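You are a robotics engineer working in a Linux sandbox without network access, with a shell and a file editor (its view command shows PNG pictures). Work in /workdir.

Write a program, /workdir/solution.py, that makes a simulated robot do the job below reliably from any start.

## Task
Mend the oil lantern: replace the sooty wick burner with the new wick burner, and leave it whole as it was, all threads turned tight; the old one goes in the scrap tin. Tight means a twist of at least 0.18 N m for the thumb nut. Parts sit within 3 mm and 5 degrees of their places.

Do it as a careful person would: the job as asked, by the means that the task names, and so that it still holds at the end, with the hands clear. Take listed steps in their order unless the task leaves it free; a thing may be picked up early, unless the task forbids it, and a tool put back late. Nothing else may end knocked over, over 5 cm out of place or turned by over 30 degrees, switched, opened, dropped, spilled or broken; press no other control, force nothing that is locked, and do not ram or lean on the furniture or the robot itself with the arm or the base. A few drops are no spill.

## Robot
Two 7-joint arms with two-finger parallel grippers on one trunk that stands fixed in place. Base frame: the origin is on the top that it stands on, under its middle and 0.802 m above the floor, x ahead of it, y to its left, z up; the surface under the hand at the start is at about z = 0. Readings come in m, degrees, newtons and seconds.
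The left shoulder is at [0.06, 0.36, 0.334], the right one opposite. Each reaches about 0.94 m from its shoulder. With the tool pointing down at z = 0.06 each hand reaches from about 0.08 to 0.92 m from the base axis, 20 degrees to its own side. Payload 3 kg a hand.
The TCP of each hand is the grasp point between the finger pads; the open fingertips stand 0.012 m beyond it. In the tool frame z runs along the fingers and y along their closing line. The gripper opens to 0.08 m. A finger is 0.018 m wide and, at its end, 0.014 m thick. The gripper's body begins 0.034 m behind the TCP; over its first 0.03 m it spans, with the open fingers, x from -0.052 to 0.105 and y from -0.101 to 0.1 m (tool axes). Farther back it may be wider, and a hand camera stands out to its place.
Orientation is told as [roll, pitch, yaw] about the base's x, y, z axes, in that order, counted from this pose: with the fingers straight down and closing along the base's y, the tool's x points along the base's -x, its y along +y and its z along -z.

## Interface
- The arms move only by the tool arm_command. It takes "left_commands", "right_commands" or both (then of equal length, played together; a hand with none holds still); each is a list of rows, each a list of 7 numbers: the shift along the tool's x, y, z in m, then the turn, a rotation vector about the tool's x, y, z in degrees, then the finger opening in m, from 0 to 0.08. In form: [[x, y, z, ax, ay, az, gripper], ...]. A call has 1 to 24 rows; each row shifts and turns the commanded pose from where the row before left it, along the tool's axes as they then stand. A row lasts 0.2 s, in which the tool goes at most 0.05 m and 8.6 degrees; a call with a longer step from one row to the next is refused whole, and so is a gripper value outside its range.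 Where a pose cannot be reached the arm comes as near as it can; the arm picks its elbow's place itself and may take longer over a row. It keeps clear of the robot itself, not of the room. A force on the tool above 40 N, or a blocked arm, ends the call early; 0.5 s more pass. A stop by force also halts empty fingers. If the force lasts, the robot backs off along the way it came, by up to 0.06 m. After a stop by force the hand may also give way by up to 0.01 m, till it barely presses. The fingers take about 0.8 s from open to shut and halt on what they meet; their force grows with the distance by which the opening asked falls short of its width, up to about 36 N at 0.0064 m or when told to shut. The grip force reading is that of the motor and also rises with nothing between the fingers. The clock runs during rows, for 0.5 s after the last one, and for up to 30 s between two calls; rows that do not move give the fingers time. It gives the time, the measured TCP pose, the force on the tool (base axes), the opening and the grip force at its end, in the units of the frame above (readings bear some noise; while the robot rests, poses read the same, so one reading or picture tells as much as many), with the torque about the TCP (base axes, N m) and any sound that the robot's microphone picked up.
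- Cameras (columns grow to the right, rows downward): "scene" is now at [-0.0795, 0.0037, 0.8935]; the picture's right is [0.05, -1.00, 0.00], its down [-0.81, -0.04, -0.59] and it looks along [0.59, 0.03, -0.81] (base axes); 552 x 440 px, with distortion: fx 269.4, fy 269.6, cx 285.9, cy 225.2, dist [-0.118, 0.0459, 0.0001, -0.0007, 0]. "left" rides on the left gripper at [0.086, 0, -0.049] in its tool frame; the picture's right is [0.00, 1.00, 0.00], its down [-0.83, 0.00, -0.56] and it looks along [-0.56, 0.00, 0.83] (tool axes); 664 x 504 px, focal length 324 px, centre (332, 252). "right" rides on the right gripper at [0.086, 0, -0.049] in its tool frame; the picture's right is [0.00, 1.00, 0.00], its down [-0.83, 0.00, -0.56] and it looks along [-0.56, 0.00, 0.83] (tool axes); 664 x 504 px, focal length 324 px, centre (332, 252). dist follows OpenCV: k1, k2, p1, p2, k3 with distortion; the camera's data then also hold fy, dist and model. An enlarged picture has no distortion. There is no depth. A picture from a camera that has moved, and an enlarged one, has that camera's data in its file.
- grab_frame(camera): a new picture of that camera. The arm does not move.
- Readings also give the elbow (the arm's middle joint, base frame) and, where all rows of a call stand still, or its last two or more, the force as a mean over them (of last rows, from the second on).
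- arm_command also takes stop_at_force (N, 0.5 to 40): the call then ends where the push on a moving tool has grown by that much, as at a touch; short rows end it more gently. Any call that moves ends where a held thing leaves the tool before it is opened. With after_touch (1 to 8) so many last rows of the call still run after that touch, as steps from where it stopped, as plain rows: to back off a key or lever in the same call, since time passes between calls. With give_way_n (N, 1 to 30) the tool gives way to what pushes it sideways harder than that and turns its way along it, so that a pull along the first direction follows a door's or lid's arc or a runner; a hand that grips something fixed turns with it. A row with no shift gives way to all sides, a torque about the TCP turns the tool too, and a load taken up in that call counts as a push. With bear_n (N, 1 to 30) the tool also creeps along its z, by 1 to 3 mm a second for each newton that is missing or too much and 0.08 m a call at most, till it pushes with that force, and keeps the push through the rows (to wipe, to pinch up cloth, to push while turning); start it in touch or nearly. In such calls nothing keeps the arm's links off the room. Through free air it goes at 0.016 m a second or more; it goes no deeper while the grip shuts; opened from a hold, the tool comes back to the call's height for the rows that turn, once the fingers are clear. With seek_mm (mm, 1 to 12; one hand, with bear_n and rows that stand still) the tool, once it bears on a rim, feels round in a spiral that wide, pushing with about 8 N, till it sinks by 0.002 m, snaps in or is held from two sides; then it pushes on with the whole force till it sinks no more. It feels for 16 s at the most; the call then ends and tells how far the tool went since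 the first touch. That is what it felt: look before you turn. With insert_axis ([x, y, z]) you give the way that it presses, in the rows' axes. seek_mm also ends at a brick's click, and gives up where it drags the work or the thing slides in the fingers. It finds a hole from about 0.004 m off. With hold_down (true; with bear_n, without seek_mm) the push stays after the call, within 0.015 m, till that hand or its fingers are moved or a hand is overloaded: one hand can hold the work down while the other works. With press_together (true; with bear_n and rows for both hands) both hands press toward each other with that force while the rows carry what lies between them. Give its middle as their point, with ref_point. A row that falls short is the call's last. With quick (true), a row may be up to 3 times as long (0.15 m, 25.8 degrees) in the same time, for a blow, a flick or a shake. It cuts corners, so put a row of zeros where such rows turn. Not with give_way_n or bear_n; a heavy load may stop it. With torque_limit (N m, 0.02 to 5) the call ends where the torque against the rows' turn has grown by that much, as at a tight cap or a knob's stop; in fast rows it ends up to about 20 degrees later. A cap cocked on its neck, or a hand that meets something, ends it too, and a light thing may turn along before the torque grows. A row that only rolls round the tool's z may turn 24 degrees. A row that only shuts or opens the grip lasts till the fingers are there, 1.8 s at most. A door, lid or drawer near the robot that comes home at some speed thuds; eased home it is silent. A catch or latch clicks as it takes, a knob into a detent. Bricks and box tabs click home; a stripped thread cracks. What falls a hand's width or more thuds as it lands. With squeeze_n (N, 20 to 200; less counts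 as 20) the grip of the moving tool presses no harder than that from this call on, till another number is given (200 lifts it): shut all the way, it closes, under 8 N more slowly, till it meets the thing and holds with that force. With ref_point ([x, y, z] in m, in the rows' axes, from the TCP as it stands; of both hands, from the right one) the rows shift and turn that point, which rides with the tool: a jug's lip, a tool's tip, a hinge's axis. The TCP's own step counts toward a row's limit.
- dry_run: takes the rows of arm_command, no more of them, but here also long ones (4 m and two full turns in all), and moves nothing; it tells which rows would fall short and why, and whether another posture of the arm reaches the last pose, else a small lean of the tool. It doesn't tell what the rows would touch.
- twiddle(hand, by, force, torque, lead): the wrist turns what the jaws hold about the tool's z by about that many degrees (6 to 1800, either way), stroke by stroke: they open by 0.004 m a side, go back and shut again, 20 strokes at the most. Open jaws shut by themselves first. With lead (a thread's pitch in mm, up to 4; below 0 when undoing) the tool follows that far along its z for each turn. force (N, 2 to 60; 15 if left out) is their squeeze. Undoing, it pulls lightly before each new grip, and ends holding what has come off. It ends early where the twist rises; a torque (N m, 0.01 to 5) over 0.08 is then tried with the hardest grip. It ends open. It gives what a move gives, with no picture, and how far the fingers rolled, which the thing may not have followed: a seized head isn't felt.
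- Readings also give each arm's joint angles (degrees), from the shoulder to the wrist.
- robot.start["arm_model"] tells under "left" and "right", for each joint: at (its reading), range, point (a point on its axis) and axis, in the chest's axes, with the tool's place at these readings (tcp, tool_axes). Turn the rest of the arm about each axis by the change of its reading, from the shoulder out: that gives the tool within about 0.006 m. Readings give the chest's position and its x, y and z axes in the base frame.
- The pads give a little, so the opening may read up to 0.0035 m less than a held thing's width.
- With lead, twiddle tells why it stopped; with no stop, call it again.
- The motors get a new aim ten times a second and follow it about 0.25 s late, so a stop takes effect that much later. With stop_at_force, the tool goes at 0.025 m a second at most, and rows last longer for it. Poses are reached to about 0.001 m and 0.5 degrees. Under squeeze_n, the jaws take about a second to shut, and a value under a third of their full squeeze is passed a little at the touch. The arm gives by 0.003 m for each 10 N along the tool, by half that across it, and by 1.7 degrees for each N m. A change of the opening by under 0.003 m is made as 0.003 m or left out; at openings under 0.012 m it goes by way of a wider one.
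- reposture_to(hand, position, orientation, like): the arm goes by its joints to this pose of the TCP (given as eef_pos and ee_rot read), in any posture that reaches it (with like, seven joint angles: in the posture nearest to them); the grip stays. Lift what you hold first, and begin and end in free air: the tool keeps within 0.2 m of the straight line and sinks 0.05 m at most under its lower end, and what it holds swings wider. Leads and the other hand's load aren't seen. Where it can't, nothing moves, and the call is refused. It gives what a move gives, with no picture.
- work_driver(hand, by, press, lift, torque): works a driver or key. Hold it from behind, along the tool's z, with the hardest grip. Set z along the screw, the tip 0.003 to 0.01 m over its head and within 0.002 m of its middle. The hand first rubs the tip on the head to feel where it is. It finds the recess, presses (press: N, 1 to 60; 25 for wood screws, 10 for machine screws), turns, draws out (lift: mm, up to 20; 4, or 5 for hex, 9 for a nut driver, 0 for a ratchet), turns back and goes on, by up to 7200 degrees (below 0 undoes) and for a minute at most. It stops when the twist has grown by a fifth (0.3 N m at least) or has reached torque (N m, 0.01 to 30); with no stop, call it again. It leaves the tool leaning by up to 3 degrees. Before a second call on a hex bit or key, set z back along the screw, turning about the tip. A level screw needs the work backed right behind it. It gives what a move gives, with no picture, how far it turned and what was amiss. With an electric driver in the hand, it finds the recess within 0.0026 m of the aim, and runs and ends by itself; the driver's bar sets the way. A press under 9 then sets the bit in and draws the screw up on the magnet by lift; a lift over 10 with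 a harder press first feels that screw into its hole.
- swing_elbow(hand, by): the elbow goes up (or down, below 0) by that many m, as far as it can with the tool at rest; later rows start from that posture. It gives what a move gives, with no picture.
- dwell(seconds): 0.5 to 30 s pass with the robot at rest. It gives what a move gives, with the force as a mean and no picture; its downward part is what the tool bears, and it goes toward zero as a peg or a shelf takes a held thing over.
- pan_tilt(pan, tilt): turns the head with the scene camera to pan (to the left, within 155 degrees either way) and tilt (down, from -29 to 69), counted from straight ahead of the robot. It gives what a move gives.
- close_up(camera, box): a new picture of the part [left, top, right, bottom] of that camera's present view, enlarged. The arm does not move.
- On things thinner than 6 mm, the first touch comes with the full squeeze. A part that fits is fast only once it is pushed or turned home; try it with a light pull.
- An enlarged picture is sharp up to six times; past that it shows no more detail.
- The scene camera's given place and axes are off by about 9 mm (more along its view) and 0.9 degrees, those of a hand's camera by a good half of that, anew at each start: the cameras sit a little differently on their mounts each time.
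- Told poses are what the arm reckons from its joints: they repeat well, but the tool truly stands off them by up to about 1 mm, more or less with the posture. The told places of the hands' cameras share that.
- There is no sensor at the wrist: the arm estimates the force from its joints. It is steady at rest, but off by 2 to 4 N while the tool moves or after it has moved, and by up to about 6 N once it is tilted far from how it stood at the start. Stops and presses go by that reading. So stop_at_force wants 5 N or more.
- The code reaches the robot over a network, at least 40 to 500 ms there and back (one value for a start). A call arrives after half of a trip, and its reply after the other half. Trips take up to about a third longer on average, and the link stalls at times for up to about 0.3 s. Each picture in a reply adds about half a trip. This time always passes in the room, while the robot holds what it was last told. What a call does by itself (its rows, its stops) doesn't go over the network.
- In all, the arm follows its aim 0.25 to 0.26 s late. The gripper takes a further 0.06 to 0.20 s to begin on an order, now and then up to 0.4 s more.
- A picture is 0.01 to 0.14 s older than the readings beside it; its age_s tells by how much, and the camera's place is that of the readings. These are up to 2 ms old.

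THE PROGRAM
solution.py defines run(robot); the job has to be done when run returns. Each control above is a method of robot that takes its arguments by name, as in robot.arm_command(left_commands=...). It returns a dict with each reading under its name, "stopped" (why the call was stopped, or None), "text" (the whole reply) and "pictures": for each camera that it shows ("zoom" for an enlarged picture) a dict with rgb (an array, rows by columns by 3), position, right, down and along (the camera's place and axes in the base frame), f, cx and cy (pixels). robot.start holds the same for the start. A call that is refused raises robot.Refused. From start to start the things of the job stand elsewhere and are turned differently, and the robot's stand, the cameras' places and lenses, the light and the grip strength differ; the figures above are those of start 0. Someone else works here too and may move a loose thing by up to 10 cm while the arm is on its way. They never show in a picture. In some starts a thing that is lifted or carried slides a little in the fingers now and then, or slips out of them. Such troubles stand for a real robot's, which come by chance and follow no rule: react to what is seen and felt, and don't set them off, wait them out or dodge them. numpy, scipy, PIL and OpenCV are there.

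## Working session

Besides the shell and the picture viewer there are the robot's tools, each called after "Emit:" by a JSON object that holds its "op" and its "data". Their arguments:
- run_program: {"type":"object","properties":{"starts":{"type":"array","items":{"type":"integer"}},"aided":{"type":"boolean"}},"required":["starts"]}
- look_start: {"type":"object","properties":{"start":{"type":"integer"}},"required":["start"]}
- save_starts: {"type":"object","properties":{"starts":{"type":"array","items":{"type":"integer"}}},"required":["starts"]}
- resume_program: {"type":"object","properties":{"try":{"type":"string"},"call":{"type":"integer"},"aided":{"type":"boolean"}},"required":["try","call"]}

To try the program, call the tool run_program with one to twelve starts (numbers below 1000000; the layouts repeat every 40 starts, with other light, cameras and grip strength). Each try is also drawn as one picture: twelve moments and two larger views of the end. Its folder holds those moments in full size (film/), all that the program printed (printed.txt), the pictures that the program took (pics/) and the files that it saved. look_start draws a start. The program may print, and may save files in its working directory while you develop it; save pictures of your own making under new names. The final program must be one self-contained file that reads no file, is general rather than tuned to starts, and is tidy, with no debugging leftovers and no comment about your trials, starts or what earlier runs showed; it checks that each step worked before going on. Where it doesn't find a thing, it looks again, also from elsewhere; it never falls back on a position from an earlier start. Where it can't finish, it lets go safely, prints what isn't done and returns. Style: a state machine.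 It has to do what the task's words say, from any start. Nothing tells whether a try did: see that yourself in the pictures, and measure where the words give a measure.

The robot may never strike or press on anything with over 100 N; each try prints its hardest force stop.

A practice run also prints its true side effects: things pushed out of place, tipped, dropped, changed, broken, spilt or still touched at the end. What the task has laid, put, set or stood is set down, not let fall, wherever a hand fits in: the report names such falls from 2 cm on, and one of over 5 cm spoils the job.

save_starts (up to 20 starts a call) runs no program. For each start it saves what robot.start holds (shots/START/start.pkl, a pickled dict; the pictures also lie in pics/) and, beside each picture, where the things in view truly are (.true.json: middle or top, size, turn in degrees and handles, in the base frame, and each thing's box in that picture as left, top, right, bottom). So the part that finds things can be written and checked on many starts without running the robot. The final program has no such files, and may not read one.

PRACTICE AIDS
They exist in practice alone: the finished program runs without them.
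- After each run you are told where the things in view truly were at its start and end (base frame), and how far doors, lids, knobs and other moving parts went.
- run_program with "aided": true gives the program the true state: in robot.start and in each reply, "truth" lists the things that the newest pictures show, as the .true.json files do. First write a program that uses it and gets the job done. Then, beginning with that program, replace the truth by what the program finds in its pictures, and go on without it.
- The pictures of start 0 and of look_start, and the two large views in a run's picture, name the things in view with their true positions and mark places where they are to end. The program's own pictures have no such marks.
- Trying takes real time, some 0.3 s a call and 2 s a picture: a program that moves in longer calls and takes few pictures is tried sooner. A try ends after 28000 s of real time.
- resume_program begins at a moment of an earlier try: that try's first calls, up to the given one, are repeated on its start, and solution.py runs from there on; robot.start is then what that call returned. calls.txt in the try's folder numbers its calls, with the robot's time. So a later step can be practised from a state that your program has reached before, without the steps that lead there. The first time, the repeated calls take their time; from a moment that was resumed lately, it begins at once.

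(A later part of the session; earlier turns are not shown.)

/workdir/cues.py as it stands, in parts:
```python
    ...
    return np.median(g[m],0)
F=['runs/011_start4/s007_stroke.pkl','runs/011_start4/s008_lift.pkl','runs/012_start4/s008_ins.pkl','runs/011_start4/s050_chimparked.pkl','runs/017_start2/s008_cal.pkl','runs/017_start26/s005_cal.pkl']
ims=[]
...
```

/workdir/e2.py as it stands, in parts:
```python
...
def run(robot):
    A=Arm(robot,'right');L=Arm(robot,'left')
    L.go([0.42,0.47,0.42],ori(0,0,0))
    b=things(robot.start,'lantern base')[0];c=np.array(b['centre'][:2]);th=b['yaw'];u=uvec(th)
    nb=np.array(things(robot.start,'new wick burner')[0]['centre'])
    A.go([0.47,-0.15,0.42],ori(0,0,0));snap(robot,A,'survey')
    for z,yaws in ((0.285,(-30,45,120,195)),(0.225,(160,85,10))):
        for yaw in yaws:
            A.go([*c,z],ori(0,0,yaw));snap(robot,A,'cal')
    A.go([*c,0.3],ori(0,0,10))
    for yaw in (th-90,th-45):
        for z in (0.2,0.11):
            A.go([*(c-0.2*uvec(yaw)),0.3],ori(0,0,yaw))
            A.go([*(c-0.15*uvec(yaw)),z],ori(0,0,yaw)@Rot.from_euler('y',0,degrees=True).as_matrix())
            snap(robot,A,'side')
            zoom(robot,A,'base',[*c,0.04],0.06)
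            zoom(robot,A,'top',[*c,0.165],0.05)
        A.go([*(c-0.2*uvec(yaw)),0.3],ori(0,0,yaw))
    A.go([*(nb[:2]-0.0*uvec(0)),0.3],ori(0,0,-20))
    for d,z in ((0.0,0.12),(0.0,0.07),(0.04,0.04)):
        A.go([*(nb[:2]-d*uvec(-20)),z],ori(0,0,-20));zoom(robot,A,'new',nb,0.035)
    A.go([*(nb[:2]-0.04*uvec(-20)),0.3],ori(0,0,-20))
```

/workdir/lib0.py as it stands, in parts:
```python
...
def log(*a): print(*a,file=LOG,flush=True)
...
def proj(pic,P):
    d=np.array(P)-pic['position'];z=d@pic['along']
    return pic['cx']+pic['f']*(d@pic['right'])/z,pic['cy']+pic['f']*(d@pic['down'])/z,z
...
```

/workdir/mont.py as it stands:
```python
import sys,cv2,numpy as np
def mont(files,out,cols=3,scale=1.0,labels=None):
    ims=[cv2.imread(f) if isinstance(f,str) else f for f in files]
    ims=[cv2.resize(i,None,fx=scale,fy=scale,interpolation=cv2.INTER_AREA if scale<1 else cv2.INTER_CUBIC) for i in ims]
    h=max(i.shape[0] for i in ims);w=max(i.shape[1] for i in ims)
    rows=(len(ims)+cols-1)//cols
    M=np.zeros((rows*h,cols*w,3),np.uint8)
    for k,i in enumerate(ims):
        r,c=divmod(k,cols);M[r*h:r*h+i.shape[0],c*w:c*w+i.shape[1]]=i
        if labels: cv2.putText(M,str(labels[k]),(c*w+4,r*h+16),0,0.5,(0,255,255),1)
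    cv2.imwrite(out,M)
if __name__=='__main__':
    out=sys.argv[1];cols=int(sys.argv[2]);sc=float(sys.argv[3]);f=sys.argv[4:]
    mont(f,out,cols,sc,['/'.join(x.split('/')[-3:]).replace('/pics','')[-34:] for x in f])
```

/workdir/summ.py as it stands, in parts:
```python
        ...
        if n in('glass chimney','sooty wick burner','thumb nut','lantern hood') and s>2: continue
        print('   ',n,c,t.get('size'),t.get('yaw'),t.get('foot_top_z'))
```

View /workdir/v/m1.png

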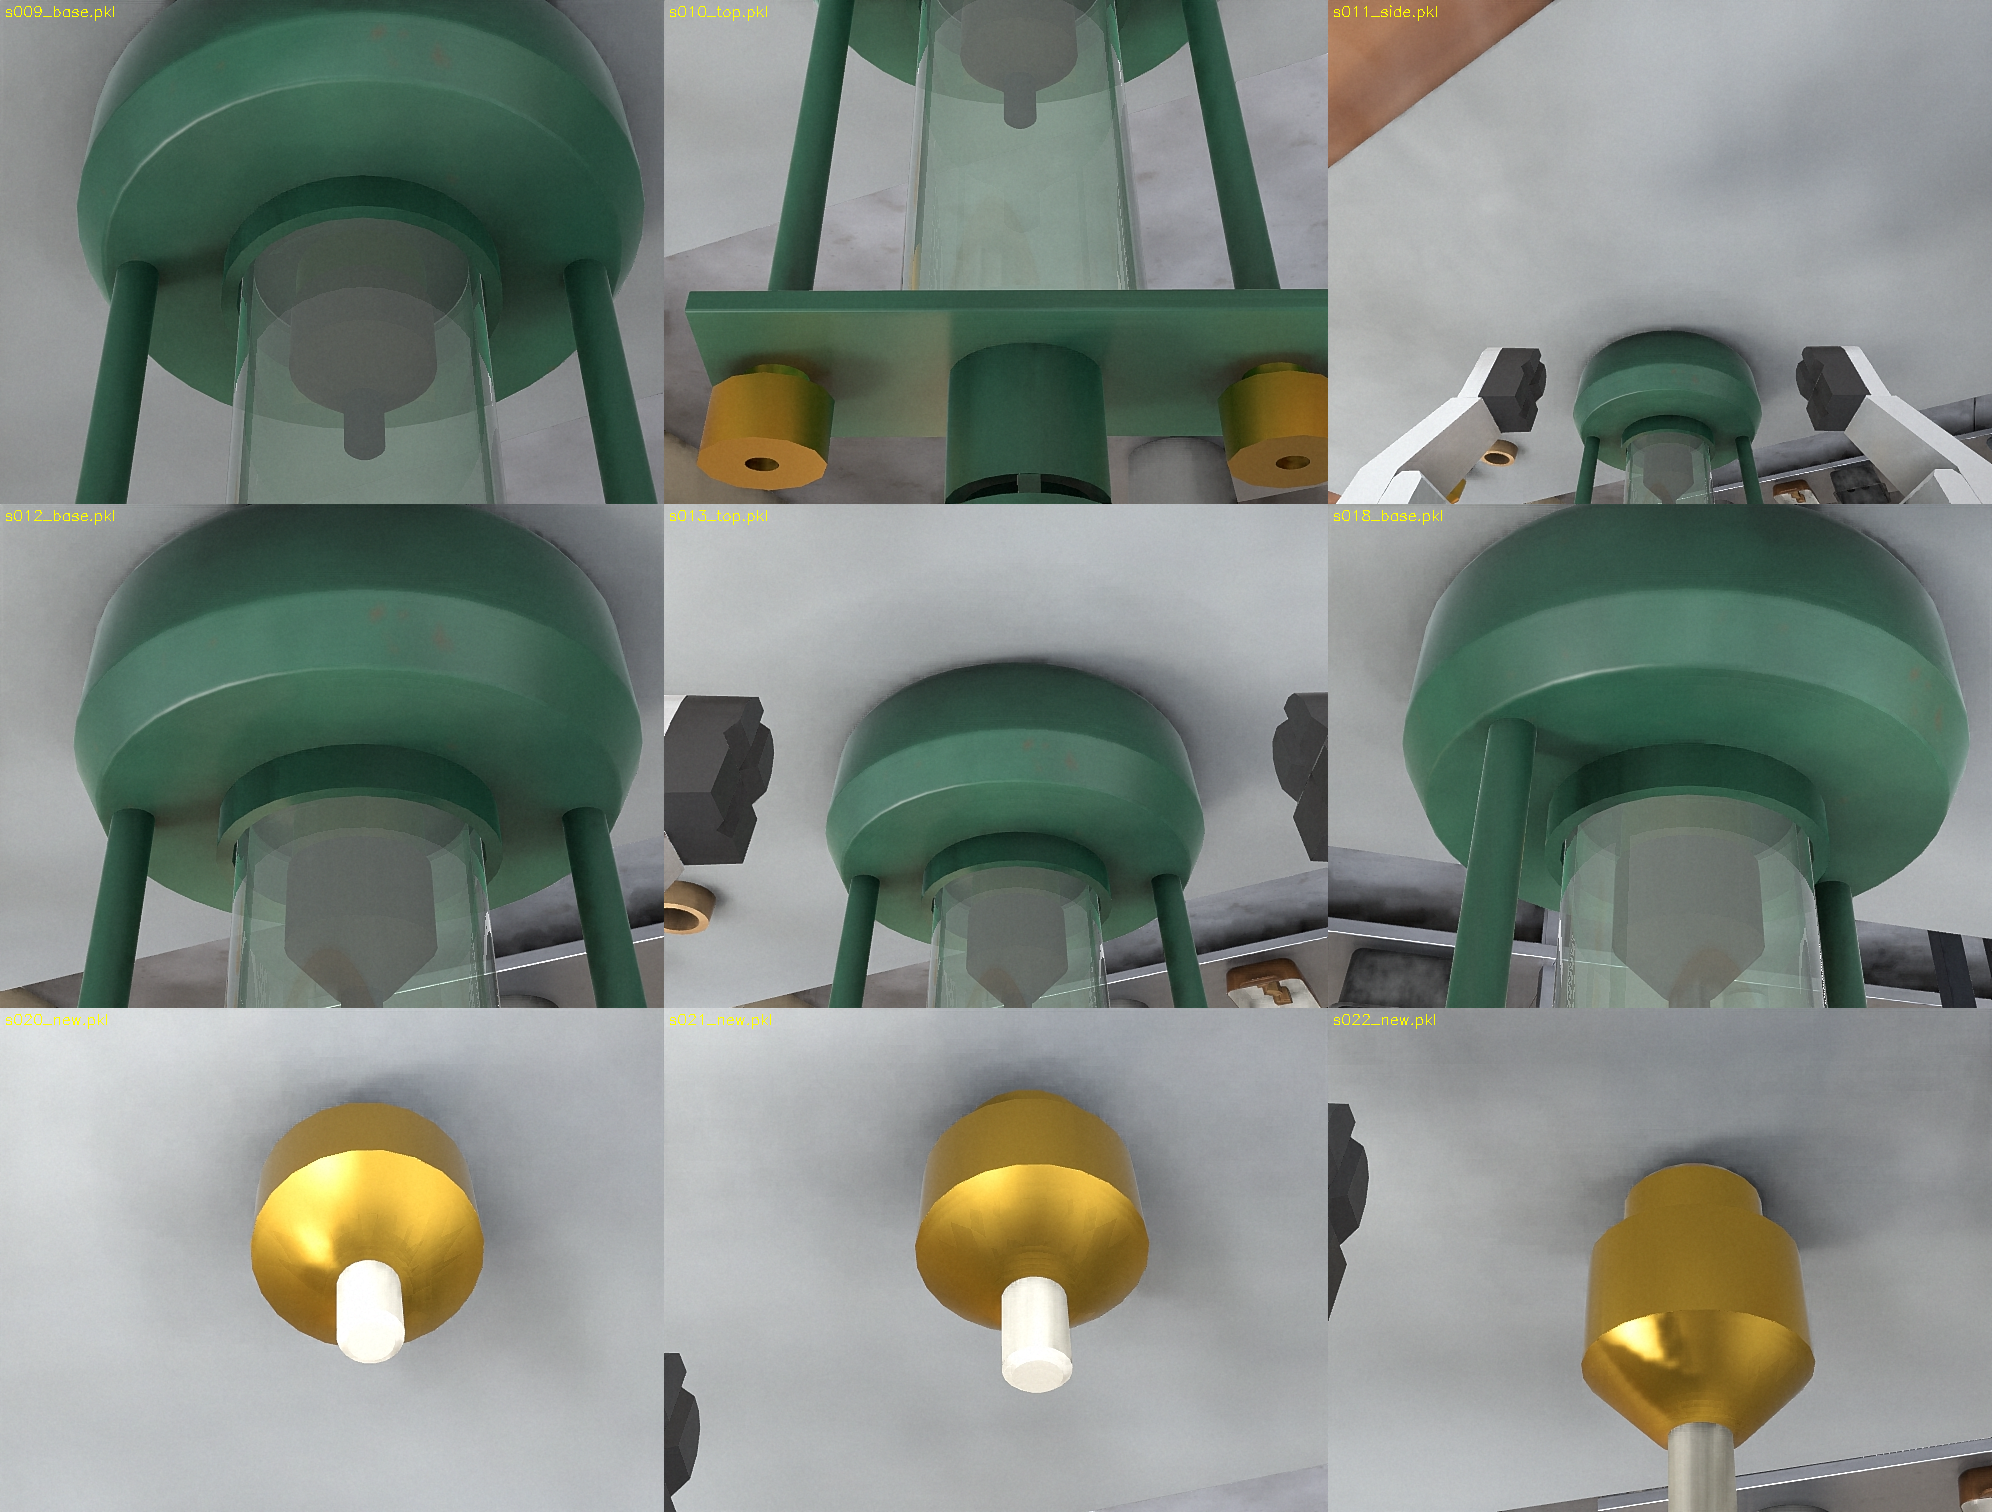

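```bash
mkdir -p /workdir/dev && cd /workdir/dev && cat > vis0.py <<'E'
from collections import namedtuple
import cv2
import numpy as np
from scipy.ndimage import gaussian_filter1d
from scipy.spatial.transform import Rotation


def rigid(shift=(0, 0, 0), turn=(0, 0, 0)):
    pose = np.eye(4)
    pose[:3, :3] = Rotation.from_rotvec(turn, degrees=True).as_matrix()
    pose[:3, 3] = shift
    return pose


def carry(pose, points):
    return np.asarray(points) @ pose[:3, :3].T + pose[:3, 3]


def unit(angle):
    return np.array([np.cos(np.radians(angle)), np.sin(np.radians(angle))])


Part = namedtuple("Part", "points cue solid")


def lathe(cue, *profile, x=0.0, solid=True):
    ring = unit(np.arange(0, 360, 7.5)).T
    return Part(np.vstack([np.c_[ring * r + (x, 0), np.full(len(ring), z)] for r, z in profile]), cue, solid)


def slab(cue, half_x, half_y, low, high):
    return Part(np.array([(x, y, z) for x in (-half_x, half_x) for y in (-half_y, half_y) for z in (low, high)]), cue, True)


CUES = {
    "gold": lambda r, g, b, v: np.minimum(1.5 * g - 0.5 * r - b, r - b) / v / 0.3,
    "green": lambda r, g, b, v: (g - np.maximum(r, b)) / v / 0.12,
    "red": lambda r, g, b, v: (r - 2 * g + b) / v / 0.45,
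    "glass": lambda r, g, b, v: (2 * g - r - b) / v / 0.1,
    "light": lambda r, g, b, v: np.log(v) / 0.5,
    "dark": lambda r, g, b, v: -np.log(v) / 0.5,
    "steel": lambda r, g, b, v: np.minimum(np.minimum(r, g), b) / v / 0.8,
}


class View:
    def __init__(self, picture, mount, white):
        self.told = np.eye(4)
        self.told[:3, :3] = Rotation.from_matrix(np.column_stack([picture[k] for k in ("right", "down", "along")])).as_matrix()
        self.told[:3, 3] = picture["position"]
        self.camera = self.told @ mount
        self.focal = picture["f"]
        self.centre = np.array([picture["cx"], picture["cy"]]) - 0.5
        self.rgb = (picture["rgb"] / white).astype(np.float32)
        self.size = np.array(self.rgb.shape[1::-1])
        self.cues = {}

    def pixels(self, points):
        local = (points - self.camera[:3, 3]) @ self.camera[:3, :3]
        return self.centre + self.focal * local[..., :2] / np.maximum(local[..., 2:], 0.01)

    def on_level(self, pixels, z):
        pixels = np.asarray(pixels, float)
        rays = np.concatenate([(pixels - self.centre) / self.focal, np.ones_like(pixels[..., :1])], -1) @ self.camera[:3, :3].T
        return self.camera[:3, 3] + rays * (z - self.camera[2, 3]) / np.minimum(rays[..., 2:], -1e-3)

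    def cue(self, name):
        if name not in self.cues:
            r, g, b = cv2.split(cv2.GaussianBlur(self.rgb, (0, 0), 0.7))
            value = CUES[name](r, g, b, np.maximum(np.maximum(r, g), b) + 0.08)
            self.cues[name] = value if name in ("light", "dark") else np.clip(value, 0, 1)
        return self.cues[name]


def sample(image, pixels):
    pixels = pixels.astype(np.float32)
    return cv2.remap(image, pixels[..., 0], pixels[..., 1], cv2.INTER_LINEAR, borderMode=cv2.BORDER_REPLICATE)


def outline(view, parts, pose, count=60):
    hulls = []
    for part in parts:
        flat = view.pixels(carry(pose, part.points))
        order = cv2.convexHull(flat.astype(np.float32), returnPoints=False).ravel()
        corners = flat[order]
        sides = np.roll(corners, -1, 0) - corners
        lengths = np.linalg.norm(sides, axis=1) + 1e-9
        hulls.append((order, corners, lengths, sides[:, ::-1] * (1, -1) / lengths[:, None]))
    found = []
    for i, (part, (order, corners, lengths, normals)) in enumerate(zip(parts, hulls)):
        ends = np.cumsum(lengths)
        n = int(np.clip(ends[-1] / 4, 12, count * 2))
        along = (np.arange(n) + 0.5) * ends[-1] / n
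        k = np.searchsorted(ends, along)
        share = ((ends[k] - along) / lengths[k])[:, None]
        points = share * part.points[order[k]] + (1 - share) * part.points[np.roll(order, -1)[k]]
        flat = view.pixels(carry(pose, points))
        keep = ((flat > 3) & (flat < view.size - 4)).all(1)
        for other, (_, c, _, m) in zip(parts, hulls):
            if other is not part and other.solid:
                inside = (flat @ m.T - (c * m).sum(1)).max(1) < 2
                keep &= ~(inside & ((other.cue == part.cue) | (other.points[:, 2].max() > points[:, 2] + 1e-4)))
        if part.cue and keep.any():
            found.append((part.cue, points[keep], normals[k][keep], i, share[keep], order[k][keep], np.roll(order, -1)[k][keep]))
    return found


def edges(view, cue, flat, normals, span):
    steps = np.arange(-span - 3, span + 3.1, 0.5)
    lines = flat[:, None] + steps[:, None] * normals[:, None]
    level = sample(view.cue(cue), lines)
    if cue == "glass":
        slope = -gaussian_filter1d(level, 3, axis=1, order=1)
    else:
        slope = np.linalg.norm(gaussian_filter1d(sample(view.rgb, lines), 1.4, axis=1, order=1), axis=2)
    before, here, after = slope[:, 4:-6], slope[:, 5:-5], slope[:, 6:-4]
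    fall = level[:, :-10] - level[:, 10:]
    offsets = steps[5:-5]
    score = np.where((here >= before) & (here > after) & (fall > 0.25), np.minimum(fall, 0.8) * np.sqrt(np.abs(here)), 0) / (1 + (offsets / span) ** 2)
    rows, best = np.arange(len(flat)), score.argmax(1)
    a, b, c = before[rows, best], here[rows, best], after[rows, best]
    seen = score[rows, best] > 0
    return offsets[best] + 0.25 * np.clip((a - c) / np.minimum(a - 2 * b + c, -1e-9), -1, 1), seen
E
cat > util.py <<'E'
import pickle,glob,sys,numpy as np,cv2
sys.path.insert(0,'/workdir')
from mont import mont
np.set_printoptions(precision=4,suppress=True,linewidth=200)
def load(run,idx=None):
    F=sorted(glob.glob(f'/workdir/runs/{run}/s[0-9]*.pkl'))
    D={int(f.split('/')[-1][1:].split('_')[0]):f for f in F}
    if isinstance(idx,int): return pickle.load(open(D[idx],'rb'))
    return [pickle.load(open(D[i],'rb')) for i in (idx or sorted(D))]
def wb(rgb):
    g=rgb[:340].reshape(-1,3).astype(np.float32);mx=g.max(1);sat=(mx-g.min(1))/(mx+1)
    m=(sat<0.2)&(mx>110)&(mx<250)
    return np.median(g[m],0)
def th(d,name): return [t for t in d['truth'] if t['name']==name and 'centre' in t]
E
cat > dims.py <<'E'
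from vis0 import *
from util import *
from scipy.optimize import least_squares
D0=dict(br=.068,bz=.028,br2=.058,bz2=.04,px=.052,hx=.066,hy=.029,hz0=.141,hz1=.145,nr=.01265,nz0=.148,nz1=.160,nh=.0033,pr=.005)
def model(d):
    P=[lathe('green',(d['br'],0),(d['br'],d['bz']),(d['br2'],d['bz2'])),slab('green',d['hx'],d['hy'],d['hz0'],d['hz1']),
       lathe('green',(.017,.145),(.017,.17)),lathe('green',(.019,.172),(.008,.179)),lathe(None,(.0275,.04),(.0275,.14))]
    for s in (-1,1):
        P+=[lathe('green',(d['pr'],.04),(d['pr'],.141),x=s*d['px']),lathe('gold',(d['nr'],d['nz0']),(d['nr'],d['nz1']),x=s*d['px']),lathe('dark',(d['nh'],d['nz1']),x=s*d['px'],solid=False)]
    return P
def draw(v,parts,pose,span=3,scale=2):
    im=cv2.resize((np.clip(v.rgb*190,0,255)).astype(np.uint8)[:,:,::-1],None,fx=scale,fy=scale,interpolation=cv2.INTER_CUBIC)
    for cue,X,N,*_ in outline(v,parts,pose):
        f=v.pixels(carry(pose,X));o,s=edges(v,cue,f,N,span)
        for p,n,oo,ss in zip(f,N,o,s):
            cv2.circle(im,tuple(np.round(((p+.5)*scale-.5)*8).astype(int)),8,(0,0,255) if not ss else (255,0,255) if abs(oo)>1 else (255,255,0),-1,cv2.LINE_AA,3)
    return im
def bundle(views,build,d0,free,x0,spans=(16,10,6,4,3,2,2),fixmount=None,quiet=False):
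    x=np.r_[np.zeros(6) if fixmount is None else fixmount,x0,[d0[k]*1000 for k in free],0]
    nf=len(free)
    def unpack(x):
        d=dict(d0);d.update({k:v/1000 for k,v in zip(free,x[10:10+nf])})
        return rigid(x[:3]/1000,x[3:6]),rigid(x[6:9]/1000,(0,0,x[9])),build(d),d
    mask=np.ones(len(x),bool);mask[8]=False;mask[-1]='F' in sys.argv
    if fixmount is not None: mask[:6]=False
    f0=[v.focal for v in views]
    for span in spans:
        m,pose,parts,d=unpack(x);obs=[]
        for v in views:
            v.camera=v.told@m
            for cue,X,N,i,sh,a,b in outline(v,parts,pose):
                f=v.pixels(carry(pose,X));o,s=edges(v,cue,f,N,span)
                obs.append((v,i,sh[s],a[s],b[s],N[s],((f*N).sum(1)+o)[s]))
        mk=mask.copy()
        if span>5: mk[10:]=False
        def res(y):
            xx=x.copy();xx[mk]=y;m,pose,parts,d=unpack(xx);out=[]
            for v,f in zip(views,f0): v.camera=v.told@m;v.focal=f*(1+xx[-1]/100)
            for v,i,sh,a,b,N,t in obs:
                P=parts[i].points;out.append((v.pixels(carry(pose,sh*P[a]+(1-sh)*P[b]))*N).sum(1)-t)
            return np.concatenate(out)
        r=least_squares(res,x[mk],loss='cauchy',f_scale=span/5,diff_step=None,x_scale='jac',max_nfev=15);x[mk]=r.x;e=res(r.x)
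    m,pose,parts,d=unpack(x)
    if not quiet: print('mount',x[:6].round(2),'pose',x[6:10].round(2),'f%',x[-1].round(2),'mad',np.median(np.abs(e)).round(3),len(e),{k:round(d[k]*1000,2) for k in free})
    return m,pose,parts,x
if __name__=='__main__':
  for run,idx in [('018_start1',range(0,20))]+[(f'017_start{s}',range(3,10)) for s in (4,2,16,26,35,9,25,37)]:
    S=load(run,idx);w=wb(load(run,1)['pic']['rgb']);views=[View(s['pic'],np.eye(4),w) for s in S]
    b=th(S[1],'lantern base')[0]
    print(run,b['centre'],b['yaw'])
    m,pose,parts,x=bundle(views,model,D0,['br','bz','hx','hy','hz1','nr','nz0','nz1','nh','px']+(['br2','hz0','pr'] if '018' in run else []),[b['centre'][0]*1000,b['centre'][1]*1000,10,b['yaw']])
    if '018' in run: mont([draw(views[i],parts,pose) for i in (2,6,9,10)],'../v/m1.png',2,0.75)
E
time python3 dims.py
```

```text
018_start1 [0.691, -0.18, 0.088] 62.0
mount [-2.74  2.07 -0.05  0.03 -0.31  0.41] pose [ 691.45 -178.92   10.     61.84] f% 0.0 mad 0.327 4158 {'br': np.float64(67.32), 'bz': np.float64(27.53), 'hx': np.float64(65.84), 'hy': np.float64(28.83), 'hz1': np.float64(143.89), 'nr': np.float64(12.53), 'nz0': np.float64(148.01), 'nz1': np.float64(159.14), 'nh': np.float64(3.24), 'px': np.float64(51.93), 'br2': np.float64(57.93), 'hz0': np.float64(140.34), 'pr': np.float64(4.91)}
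017_start4 [0.553, -0.078, 0.088] 109.0
mount [-3.46  2.04  7.23  0.44  0.32 -0.68] pose [551.86 -78.17  10.   109.74] f% 0.0 mad 0.234 1792 {'br': np.float64(67.34), 'bz': np.float64(27.74), 'hx': np.float64(65.86), 'hy': np.float64(28.85), 'hz1': np.float64(143.75), 'nr': np.float64(12.57), 'nz0': np.float64(148.18), 'nz1': np.float64(159.18), 'nh': np.float64(3.16), 'px': np.float64(51.94)}
017_start2 [0.734, -0.133, 0.088] 72.0
mount [-13.45   2.39  -0.27  -0.05   4.03  -6.32] pose [ 733.04 -131.82   10.     79.2 ] f% 0.0 mad 0.224 1755 {'br': np.float64(67.8), 'bz': np.float64(26.46), 'hx': np.float64(66.07), 'hy': np.float64(29.02), 'hz1': np.float64(143.41), 'nr': np.float64(12.59), 'nz0': np.float64(148.06), 'nz1': np.float64(159.04), 'nh': np.float64(3.23), 'px': np.float64(52.02)}
017_start16 [0.726, -0.222, 0.088] 61.0
mount [-5.45  5.81 -0.3   0.46  1.83 -2.72] pose [ 727.07 -221.74   10.     64.7 ] f% 0.0 mad 0.273 1746 {'br': np.float64(67.27), 'bz': np.float64(28.25), 'hx': np.float64(65.65), 'hy': np.float64(28.81), 'hz1': np.float64(143.88), 'nr': np.float64(12.49), 'nz0': np.float64(148.19), 'nz1': np.float64(159.37), 'nh': np.float64(3.24), 'px': np.float64(51.74)}
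017_start26 [0.505, -0.155, 0.088] 34.0
mount [ 3.98 -1.94  3.02  0.37 -0.87  0.47] pose [ 504.25 -155.98   10.     32.86] f% 0.0 mad 0.273 1743 {'br': np.float64(67.26), 'bz': np.float64(28.04), 'hx': np.float64(65.76), 'hy': np.float64(28.78), 'hz1': np.float64(143.91), 'nr': np.float64(12.54), 'nz0': np.float64(148.49), 'nz1': np.float64(159.38), 'nh': np.float64(3.11), 'px': np.float64(51.86)}
017_start35 [0.629, -0.167, 0.088] 36.0
mount [-0.35 -4.42 -2.56 -0.23  2.32 -4.06] pose [ 629.45 -167.12   10.     40.54] f% 0.0 mad 0.382 1754 {'br': np.float64(67.26), 'bz': np.float64(27.78), 'hx': np.float64(65.66), 'hy': np.float64(28.74), 'hz1': np.float64(143.86), 'nr': np.float64(12.54), 'nz0': np.float64(148.43), 'nz1': np.float64(159.32), 'nh': np.float64(3.03), 'px': np.float64(51.84)}
017_start9 [0.701, -0.233, 0.088] 60.0
mount [ 32.25   2.56  13.4    0.31 -13.72  19.64] pose [ 700.45 -231.85   10.     35.98] f% 0.0 mad 0.21 1821 {'br': np.float64(67.5), 'bz': np.float64(27.31), 'hx': np.float64(65.78), 'hy': np.float64(28.88), 'hz1': np.float64(143.73), 'nr': np.float64(12.53), 'nz0': np.float64(148.2), 'nz1': np.float64(159.21), 'nh': np.float64(3.23), 'px': np.float64(51.84)}
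017_start25 [0.73, -0.161, 0.088] 61.0
mount [ 1.55 -6.73 15.46 -0.22 -1.74  2.01] pose [ 729.37 -160.68   10.     59.09] f% 0.0 mad 0.261 1863 {'br': np.float64(67.35), 'bz': np.float64(27.54), 'hx': np.float64(65.75), 'hy': np.float64(28.86), 'hz1': np.float64(143.9), 'nr': np.float64(12.53), 'nz0': np.float64(148.27), 'nz1': np.float64(159.33), 'nh': np.float64(3.22), 'px': np.float64(51.79)}
017_start37 [0.685, -0.07, 0.088] 35.0
mount [-22.78  -0.96   7.8    0.2    8.8  -12.99] pose [684.41 -69.26  10.    50.21] f% 0.0 mad 0.283 1799 {'br': np.float64(67.55), 'bz': np.float64(26.78), 'hx': np.float64(65.9), 'hy': np.float64(28.89), 'hz1': np.float64(143.67), 'nr': np.float64(12.58), 'nz0': np.float64(148.22), 'nz1': np.float64(159.22), 'nh': np.float64(3.11), 'px': np.float64(51.94)}
real	0m32.412s
user	0m55.905s
sys	0m0.522s
```

View /workdir/v/m1.png

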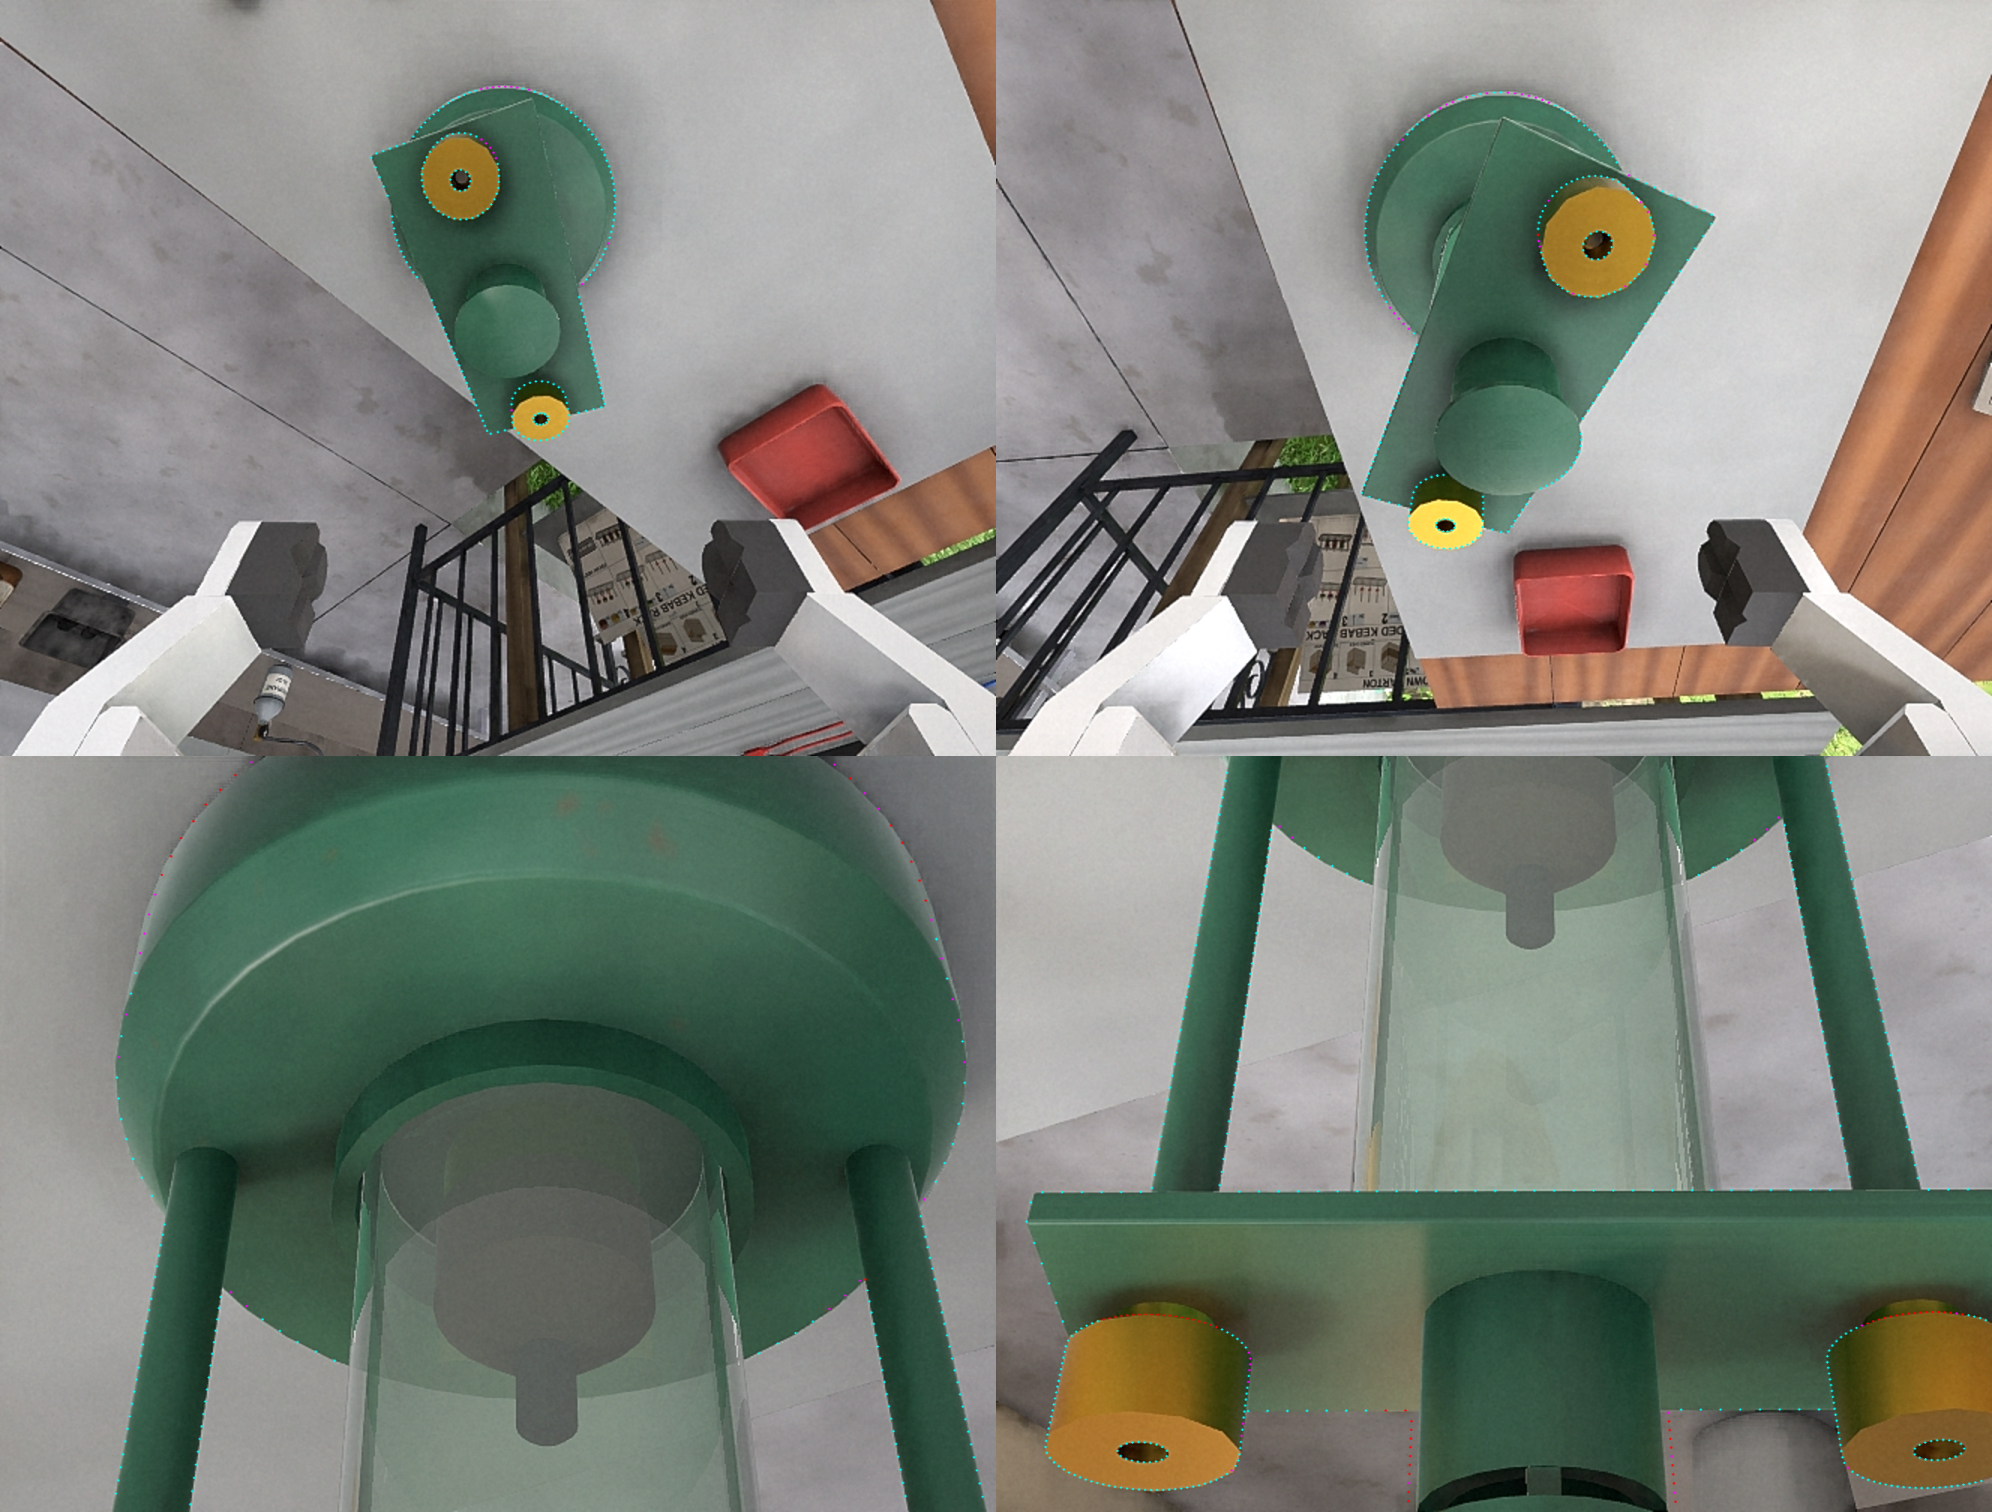

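```bash
cd /workdir/dev && cat > dims2.py <<'E'
from dims import *
import dims
D0.update(br=.0677,bz=.028,hz0=.1405,hz1=.1445,nz0=.1485,nz1=.1597,nr=.01257,nh=.0032)
def model(d):
    P=[lathe(None,(d['br'],0),(d['br'],d['bz']),(d['br2'],d['bz2'])),slab('green',d['hx'],d['hy'],d['hz0'],d['hz1']),
       lathe(None,(.016,.145),(.016,.17)),lathe(None,(.019,.172),(.008,.179)),lathe(None,(.0275,.04),(.0275,.14))]
    for s in (-1,1):
        P+=[lathe('green',(d['pr'],.04),(d['pr'],.141),x=s*d['px']),lathe('gold',(d['nr'],d['nz0']),(d['nr'],d['nz1']),x=s*d['px']),lathe('dark',(d['nh'],d['nz1']),x=s*d['px'],solid=False)]
    return P
M={}
for run,idx in [('018_start1',range(0,20))]+[(f'017_start{s}',range(0,10)) for s in (4,2,16,26,35,9,25,37)]:
    S=load(run,idx);w=wb(load(run,1)['pic']['rgb']);views=[View(s['pic'],np.eye(4),w) for s in S]
    b=th(S[4],'lantern base')[0]
    print(run,b['centre'],b['yaw'])
    m,pose,parts,x=bundle(views,dims.model,D0,[],[b['centre'][0]*1000,b['centre'][1]*1000,10,b['yaw']])
    m,pose,parts,x=bundle(views,model,D0,['hx','hy','nr','nz0','nz1','nh','px'] if 'D' in sys.argv else [],x[6:10],spans=(4,3,2,2)) if 0 else (m,pose,parts,x)
    M[run]=(x[:6],w)
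pickle.dump(M,open('mounts.pkl','wb'))
E
time python3 dims2.py; python3 dims2.py F | grep mount | cut -c1-140; python3 dims2.py >/dev/null
```

```text
018_start1 [0.691, -0.18, 0.088] 62.0
mount [-2.78  2.36 -0.82  0.07 -0.3   0.4 ] pose [ 691.5  -178.92   10.     61.84] f% 0.0 mad 0.43 4115 {}
017_start4 [0.553, -0.078, 0.088] 109.0
mount [-2.68  2.2   6.3   0.41 -0.01 -0.19] pose [551.91 -78.19  10.   109.12] f% 0.0 mad 0.351 2299 {}
017_start2 [0.734, -0.133, 0.088] 72.0
mount [-2.22  1.5  -1.51 -0.16 -0.25 -0.02] pose [ 733.13 -131.87   10.     71.55] f% 0.0 mad 0.303 2200 {}
017_start16 [0.726, -0.222, 0.088] 61.0
mount [-0.57  5.98 -1.56  0.49 -0.09  0.16] pose [ 727.1  -221.78   10.     61.24] f% 0.0 mad 0.322 2176 {}
017_start26 [0.505, -0.155, 0.088] 34.0
mount [ 2.8  -2.08  2.03  0.27 -0.41 -0.24] pose [ 504.21 -155.95   10.     33.71] f% 0.0 mad 0.367 2254 {}
017_start35 [0.629, -0.167, 0.088] 36.0
mount [ 7.53 -4.17 -3.65 -0.28 -0.44  0.01] pose [ 629.41 -167.01   10.     35.6 ] f% 0.0 mad 0.444 2204 {}
017_start9 [0.701, -0.233, 0.088] 60.0
mount [-1.89 -2.29  8.91  0.3  -0.15 -0.47] pose [ 700.6  -231.93   10.     60.21] f% 0.0 mad 0.338 2302 {}
017_start25 [0.73, -0.161, 0.088] 61.0
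mount [-1.65 -6.64 14.5  -0.25 -0.48  0.16] pose [ 729.36 -160.68   10.     61.32] f% 0.0 mad 0.338 2324 {}
017_start37 [0.685, -0.07, 0.088] 35.0
mount [ 0.17 -3.51  5.22  0.11  0.11 -0.23] pose [684.68 -69.08  10.    34.77] f% 0.0 mad 0.389 2224 {}
mount [-2.72  2.48  0.16  0.1  -0.32  0.39] pose [ 691.47 -178.9    10.     61.86] f% -0.52 mad 0.423 4095 {}
mount [-2.58  2.13  6.98  0.39 -0.04 -0.18] pose [551.89 -78.17  10.   109.11] f% -0.4 mad 0.345 2305 {}
mount [-2.23  1.6  -1.22 -0.12 -0.24 -0.03] pose [ 733.13 -131.86   10.     71.56] f% -0.17 mad 0.311 2193 {}
mount [-0.59  5.99 -1.4   0.49 -0.08  0.15] pose [ 727.11 -221.78   10.     61.25] f% -0.08 mad 0.319 2174 {}
mount [ 2.77 -2.35  2.83  0.18 -0.41 -0.23] pose [ 504.23 -155.96   10.     33.69] f% -0.46 mad 0.329 2256 {}
mount [ 7.45 -4.28 -2.87 -0.31 -0.43  0.01] pose [ 629.43 -167.     10.     35.6 ] f% -0.4 mad 0.443 2203 {}
mount [-1.93 -2.25  9.15  0.31 -0.13 -0.48] pose [ 700.61 -231.92   10.     60.23] f% -0.15 mad 0.346 2303 {}
mount [-1.7  -6.56 14.89 -0.22 -0.47  0.15] pose [ 729.38 -160.67   10.     61.34] f% -0.26 mad 0.354 2321 {}
mount [ 0.25 -3.47  5.69  0.13  0.08 -0.2 ] pose [684.69 -69.08  10.    34.74] f% -0.29 mad 0.393 2221 {}
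real	0m14.160s
user	0m24.200s
sys	0m0.409s
```

```bash
cd /workdir/dev && cat > dims3.py <<'E'
from dims import *
M=pickle.load(open('mounts.pkl','rb'))
def mk(run,idx,cal):
    x,w=M[cal];S=load(run,idx)
    return S,[View(s['pic'],rigid(x[:3]/1000,x[3:]),w) for s in S]
def fit(groups,build,d0,free,dof,spans=(10,6,4,3,2,2)):
    # groups: list of (views, x0[6]) ; dof mask
    X=[np.array(g[1],float) for g in groups];dv=np.array([d0[k]*1000 for k in free]);dof=np.array(dof,bool);n=dof.sum()
    P=lambda x:rigid(x[:3]/1000,(x[3],x[4],0))@rigid(turn=(0,0,x[5]))
    B=lambda dv:build({**d0,**{k:v/1000 for k,v in zip(free,dv)}})
    for span in spans:
        parts=B(dv);obs=[]
        for gi,(views,_) in enumerate(groups):
            pose=P(X[gi])
            for v in views:
                for cue,Y,N,i,sh,a,b in outline(v,parts,pose):
                    f=v.pixels(carry(pose,Y));o,s=edges(v,cue,f,N,span)
                    obs.append((gi,v,i,sh[s],a[s],b[s],N[s],((f*N).sum(1)+o)[s]))
        def res(y):
            parts=B(y[len(X)*n:] if span<7 else dv);poses=[]
            for gi in range(len(X)):
                x=X[gi].copy();x[dof]=y[gi*n:gi*n+n];poses.append(P(x))
            return np.concatenate([(v.pixels(carry(poses[gi],sh*parts[i].points[a]+(1-sh)*parts[i].points[b]))*N).sum(1)-t for gi,v,i,sh,a,b,N,t in obs]+[0.3*(y[len(X)*n:]-dv)])
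        r=least_squares(res,np.concatenate([x[dof] for x in X]+[dv]),loss='cauchy',f_scale=span/4,max_nfev=20)
        for gi in range(len(X)): X[gi][dof]=r.x[gi*n:gi*n+n]
        dv=r.x[len(X)*n:]
    print('mad',np.median(np.abs(r.fun)).round(3),{k:float(round(v,2)) for k,v in zip(free,dv)})
    for x,g in zip(X,groups): print('   ',x.round(2),'from',np.round(g[1],1))
    return [draw(v,B(dv),P(x),scale=2) for x,g in zip(X,groups) for v in g[0]]
def tx(s,name,z=None,k=0):
    t=th(s,name)[k];return [t['centre'][0]*1000,t['centre'][1]*1000,t['foot_top_z'][0]*1000 if z is None else z,0,0,t['yaw']]
def crop(im,c,h=250): 
    x,y=int(np.clip(c[0]*2,h,im.shape[1]-h)),int(np.clip(c[1]*2,h,im.shape[0]-h));return im[y-h:y+h,x-h:x+h]
if __name__=='__main__':
    ims=[]
    S,V=mk('018_start1',[20,21,22],'018_start1')
    burner=lambda d:[lathe('gold',(d['sr'],0),(d['sr'],d['z0'])),lathe('gold',(d['r'],d['z0']),(d['r'],d['z1']),(d['r2'],d['z2'])),lathe('steel',(d['wr'],d['z2']),(d['wr'],.045),(d['wr']-.001,.046))]
    ims+=fit([(V,tx(S[0],'new wick burner'))],burner,dict(sr=.01,z0=.01,r=.016,z1=.024,r2=.005,z2=.034,wr=.004),['sr','z0','r','z1','z2','wr'],[1,1,0,0,0,0],spans=(20,14,10,6,6,6,4,3,2))
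    def bare(d):
        P=[lathe('green',(.0677,0),(.0677,.028),(.058,.04)),lathe('gold',(d['so'],.04),(d['so'],d['sz'])),lathe('light',(d['so'],d['sz']),solid=False),lathe('dark',(d['si'],d['sz']),solid=False),lathe('dark',(d['ri'],d['rz']),solid=False)]
        for s in (-1,1): P+=[lathe('green',(.005,.04),(.005,.1405),x=s*.052),lathe('steel',(d['tr'],.1405),(d['tr'],d['tz']-.001),(d['tr']-.001,d['tz']),x=s*.052)]
        return P
    S,V=mk('012_start4',[0,7,8],'017_start4')
    ims+=fit([(V,tx(S[0],'lantern base'))],bare,dict(so=.014,si=.0105,sz=.05,ri=.029,rz=.048,tr=.003,tz=.156),['so','si','sz','ri','rz','tr','tz'],[1,1,0,0,0,1],spans=(10,6,6,4,3,2))
    mont(ims,'../v/m1.png',3,0.5)
E
python3 dims3.py
```

```text
mad 0.417 {'sr': 10.43, 'z0': 10.29, 'r': 15.88, 'z1': 25.52, 'z2': 33.34, 'wr': 4.22}
    [ 713.13 -439.89   10.      0.      0.     78.  ] from [ 713. -441.   10.    0.    0.   78.]
mad 0.207 {'so': 15.13, 'si': 11.27, 'sz': 50.42, 'ri': 28.3, 'rz': 48.29, 'tr': 2.94, 'tz': 155.99}
    [548.91 -76.33  10.     0.     0.   112.56] from [550. -76.  10.   0.   0. 112.]
```

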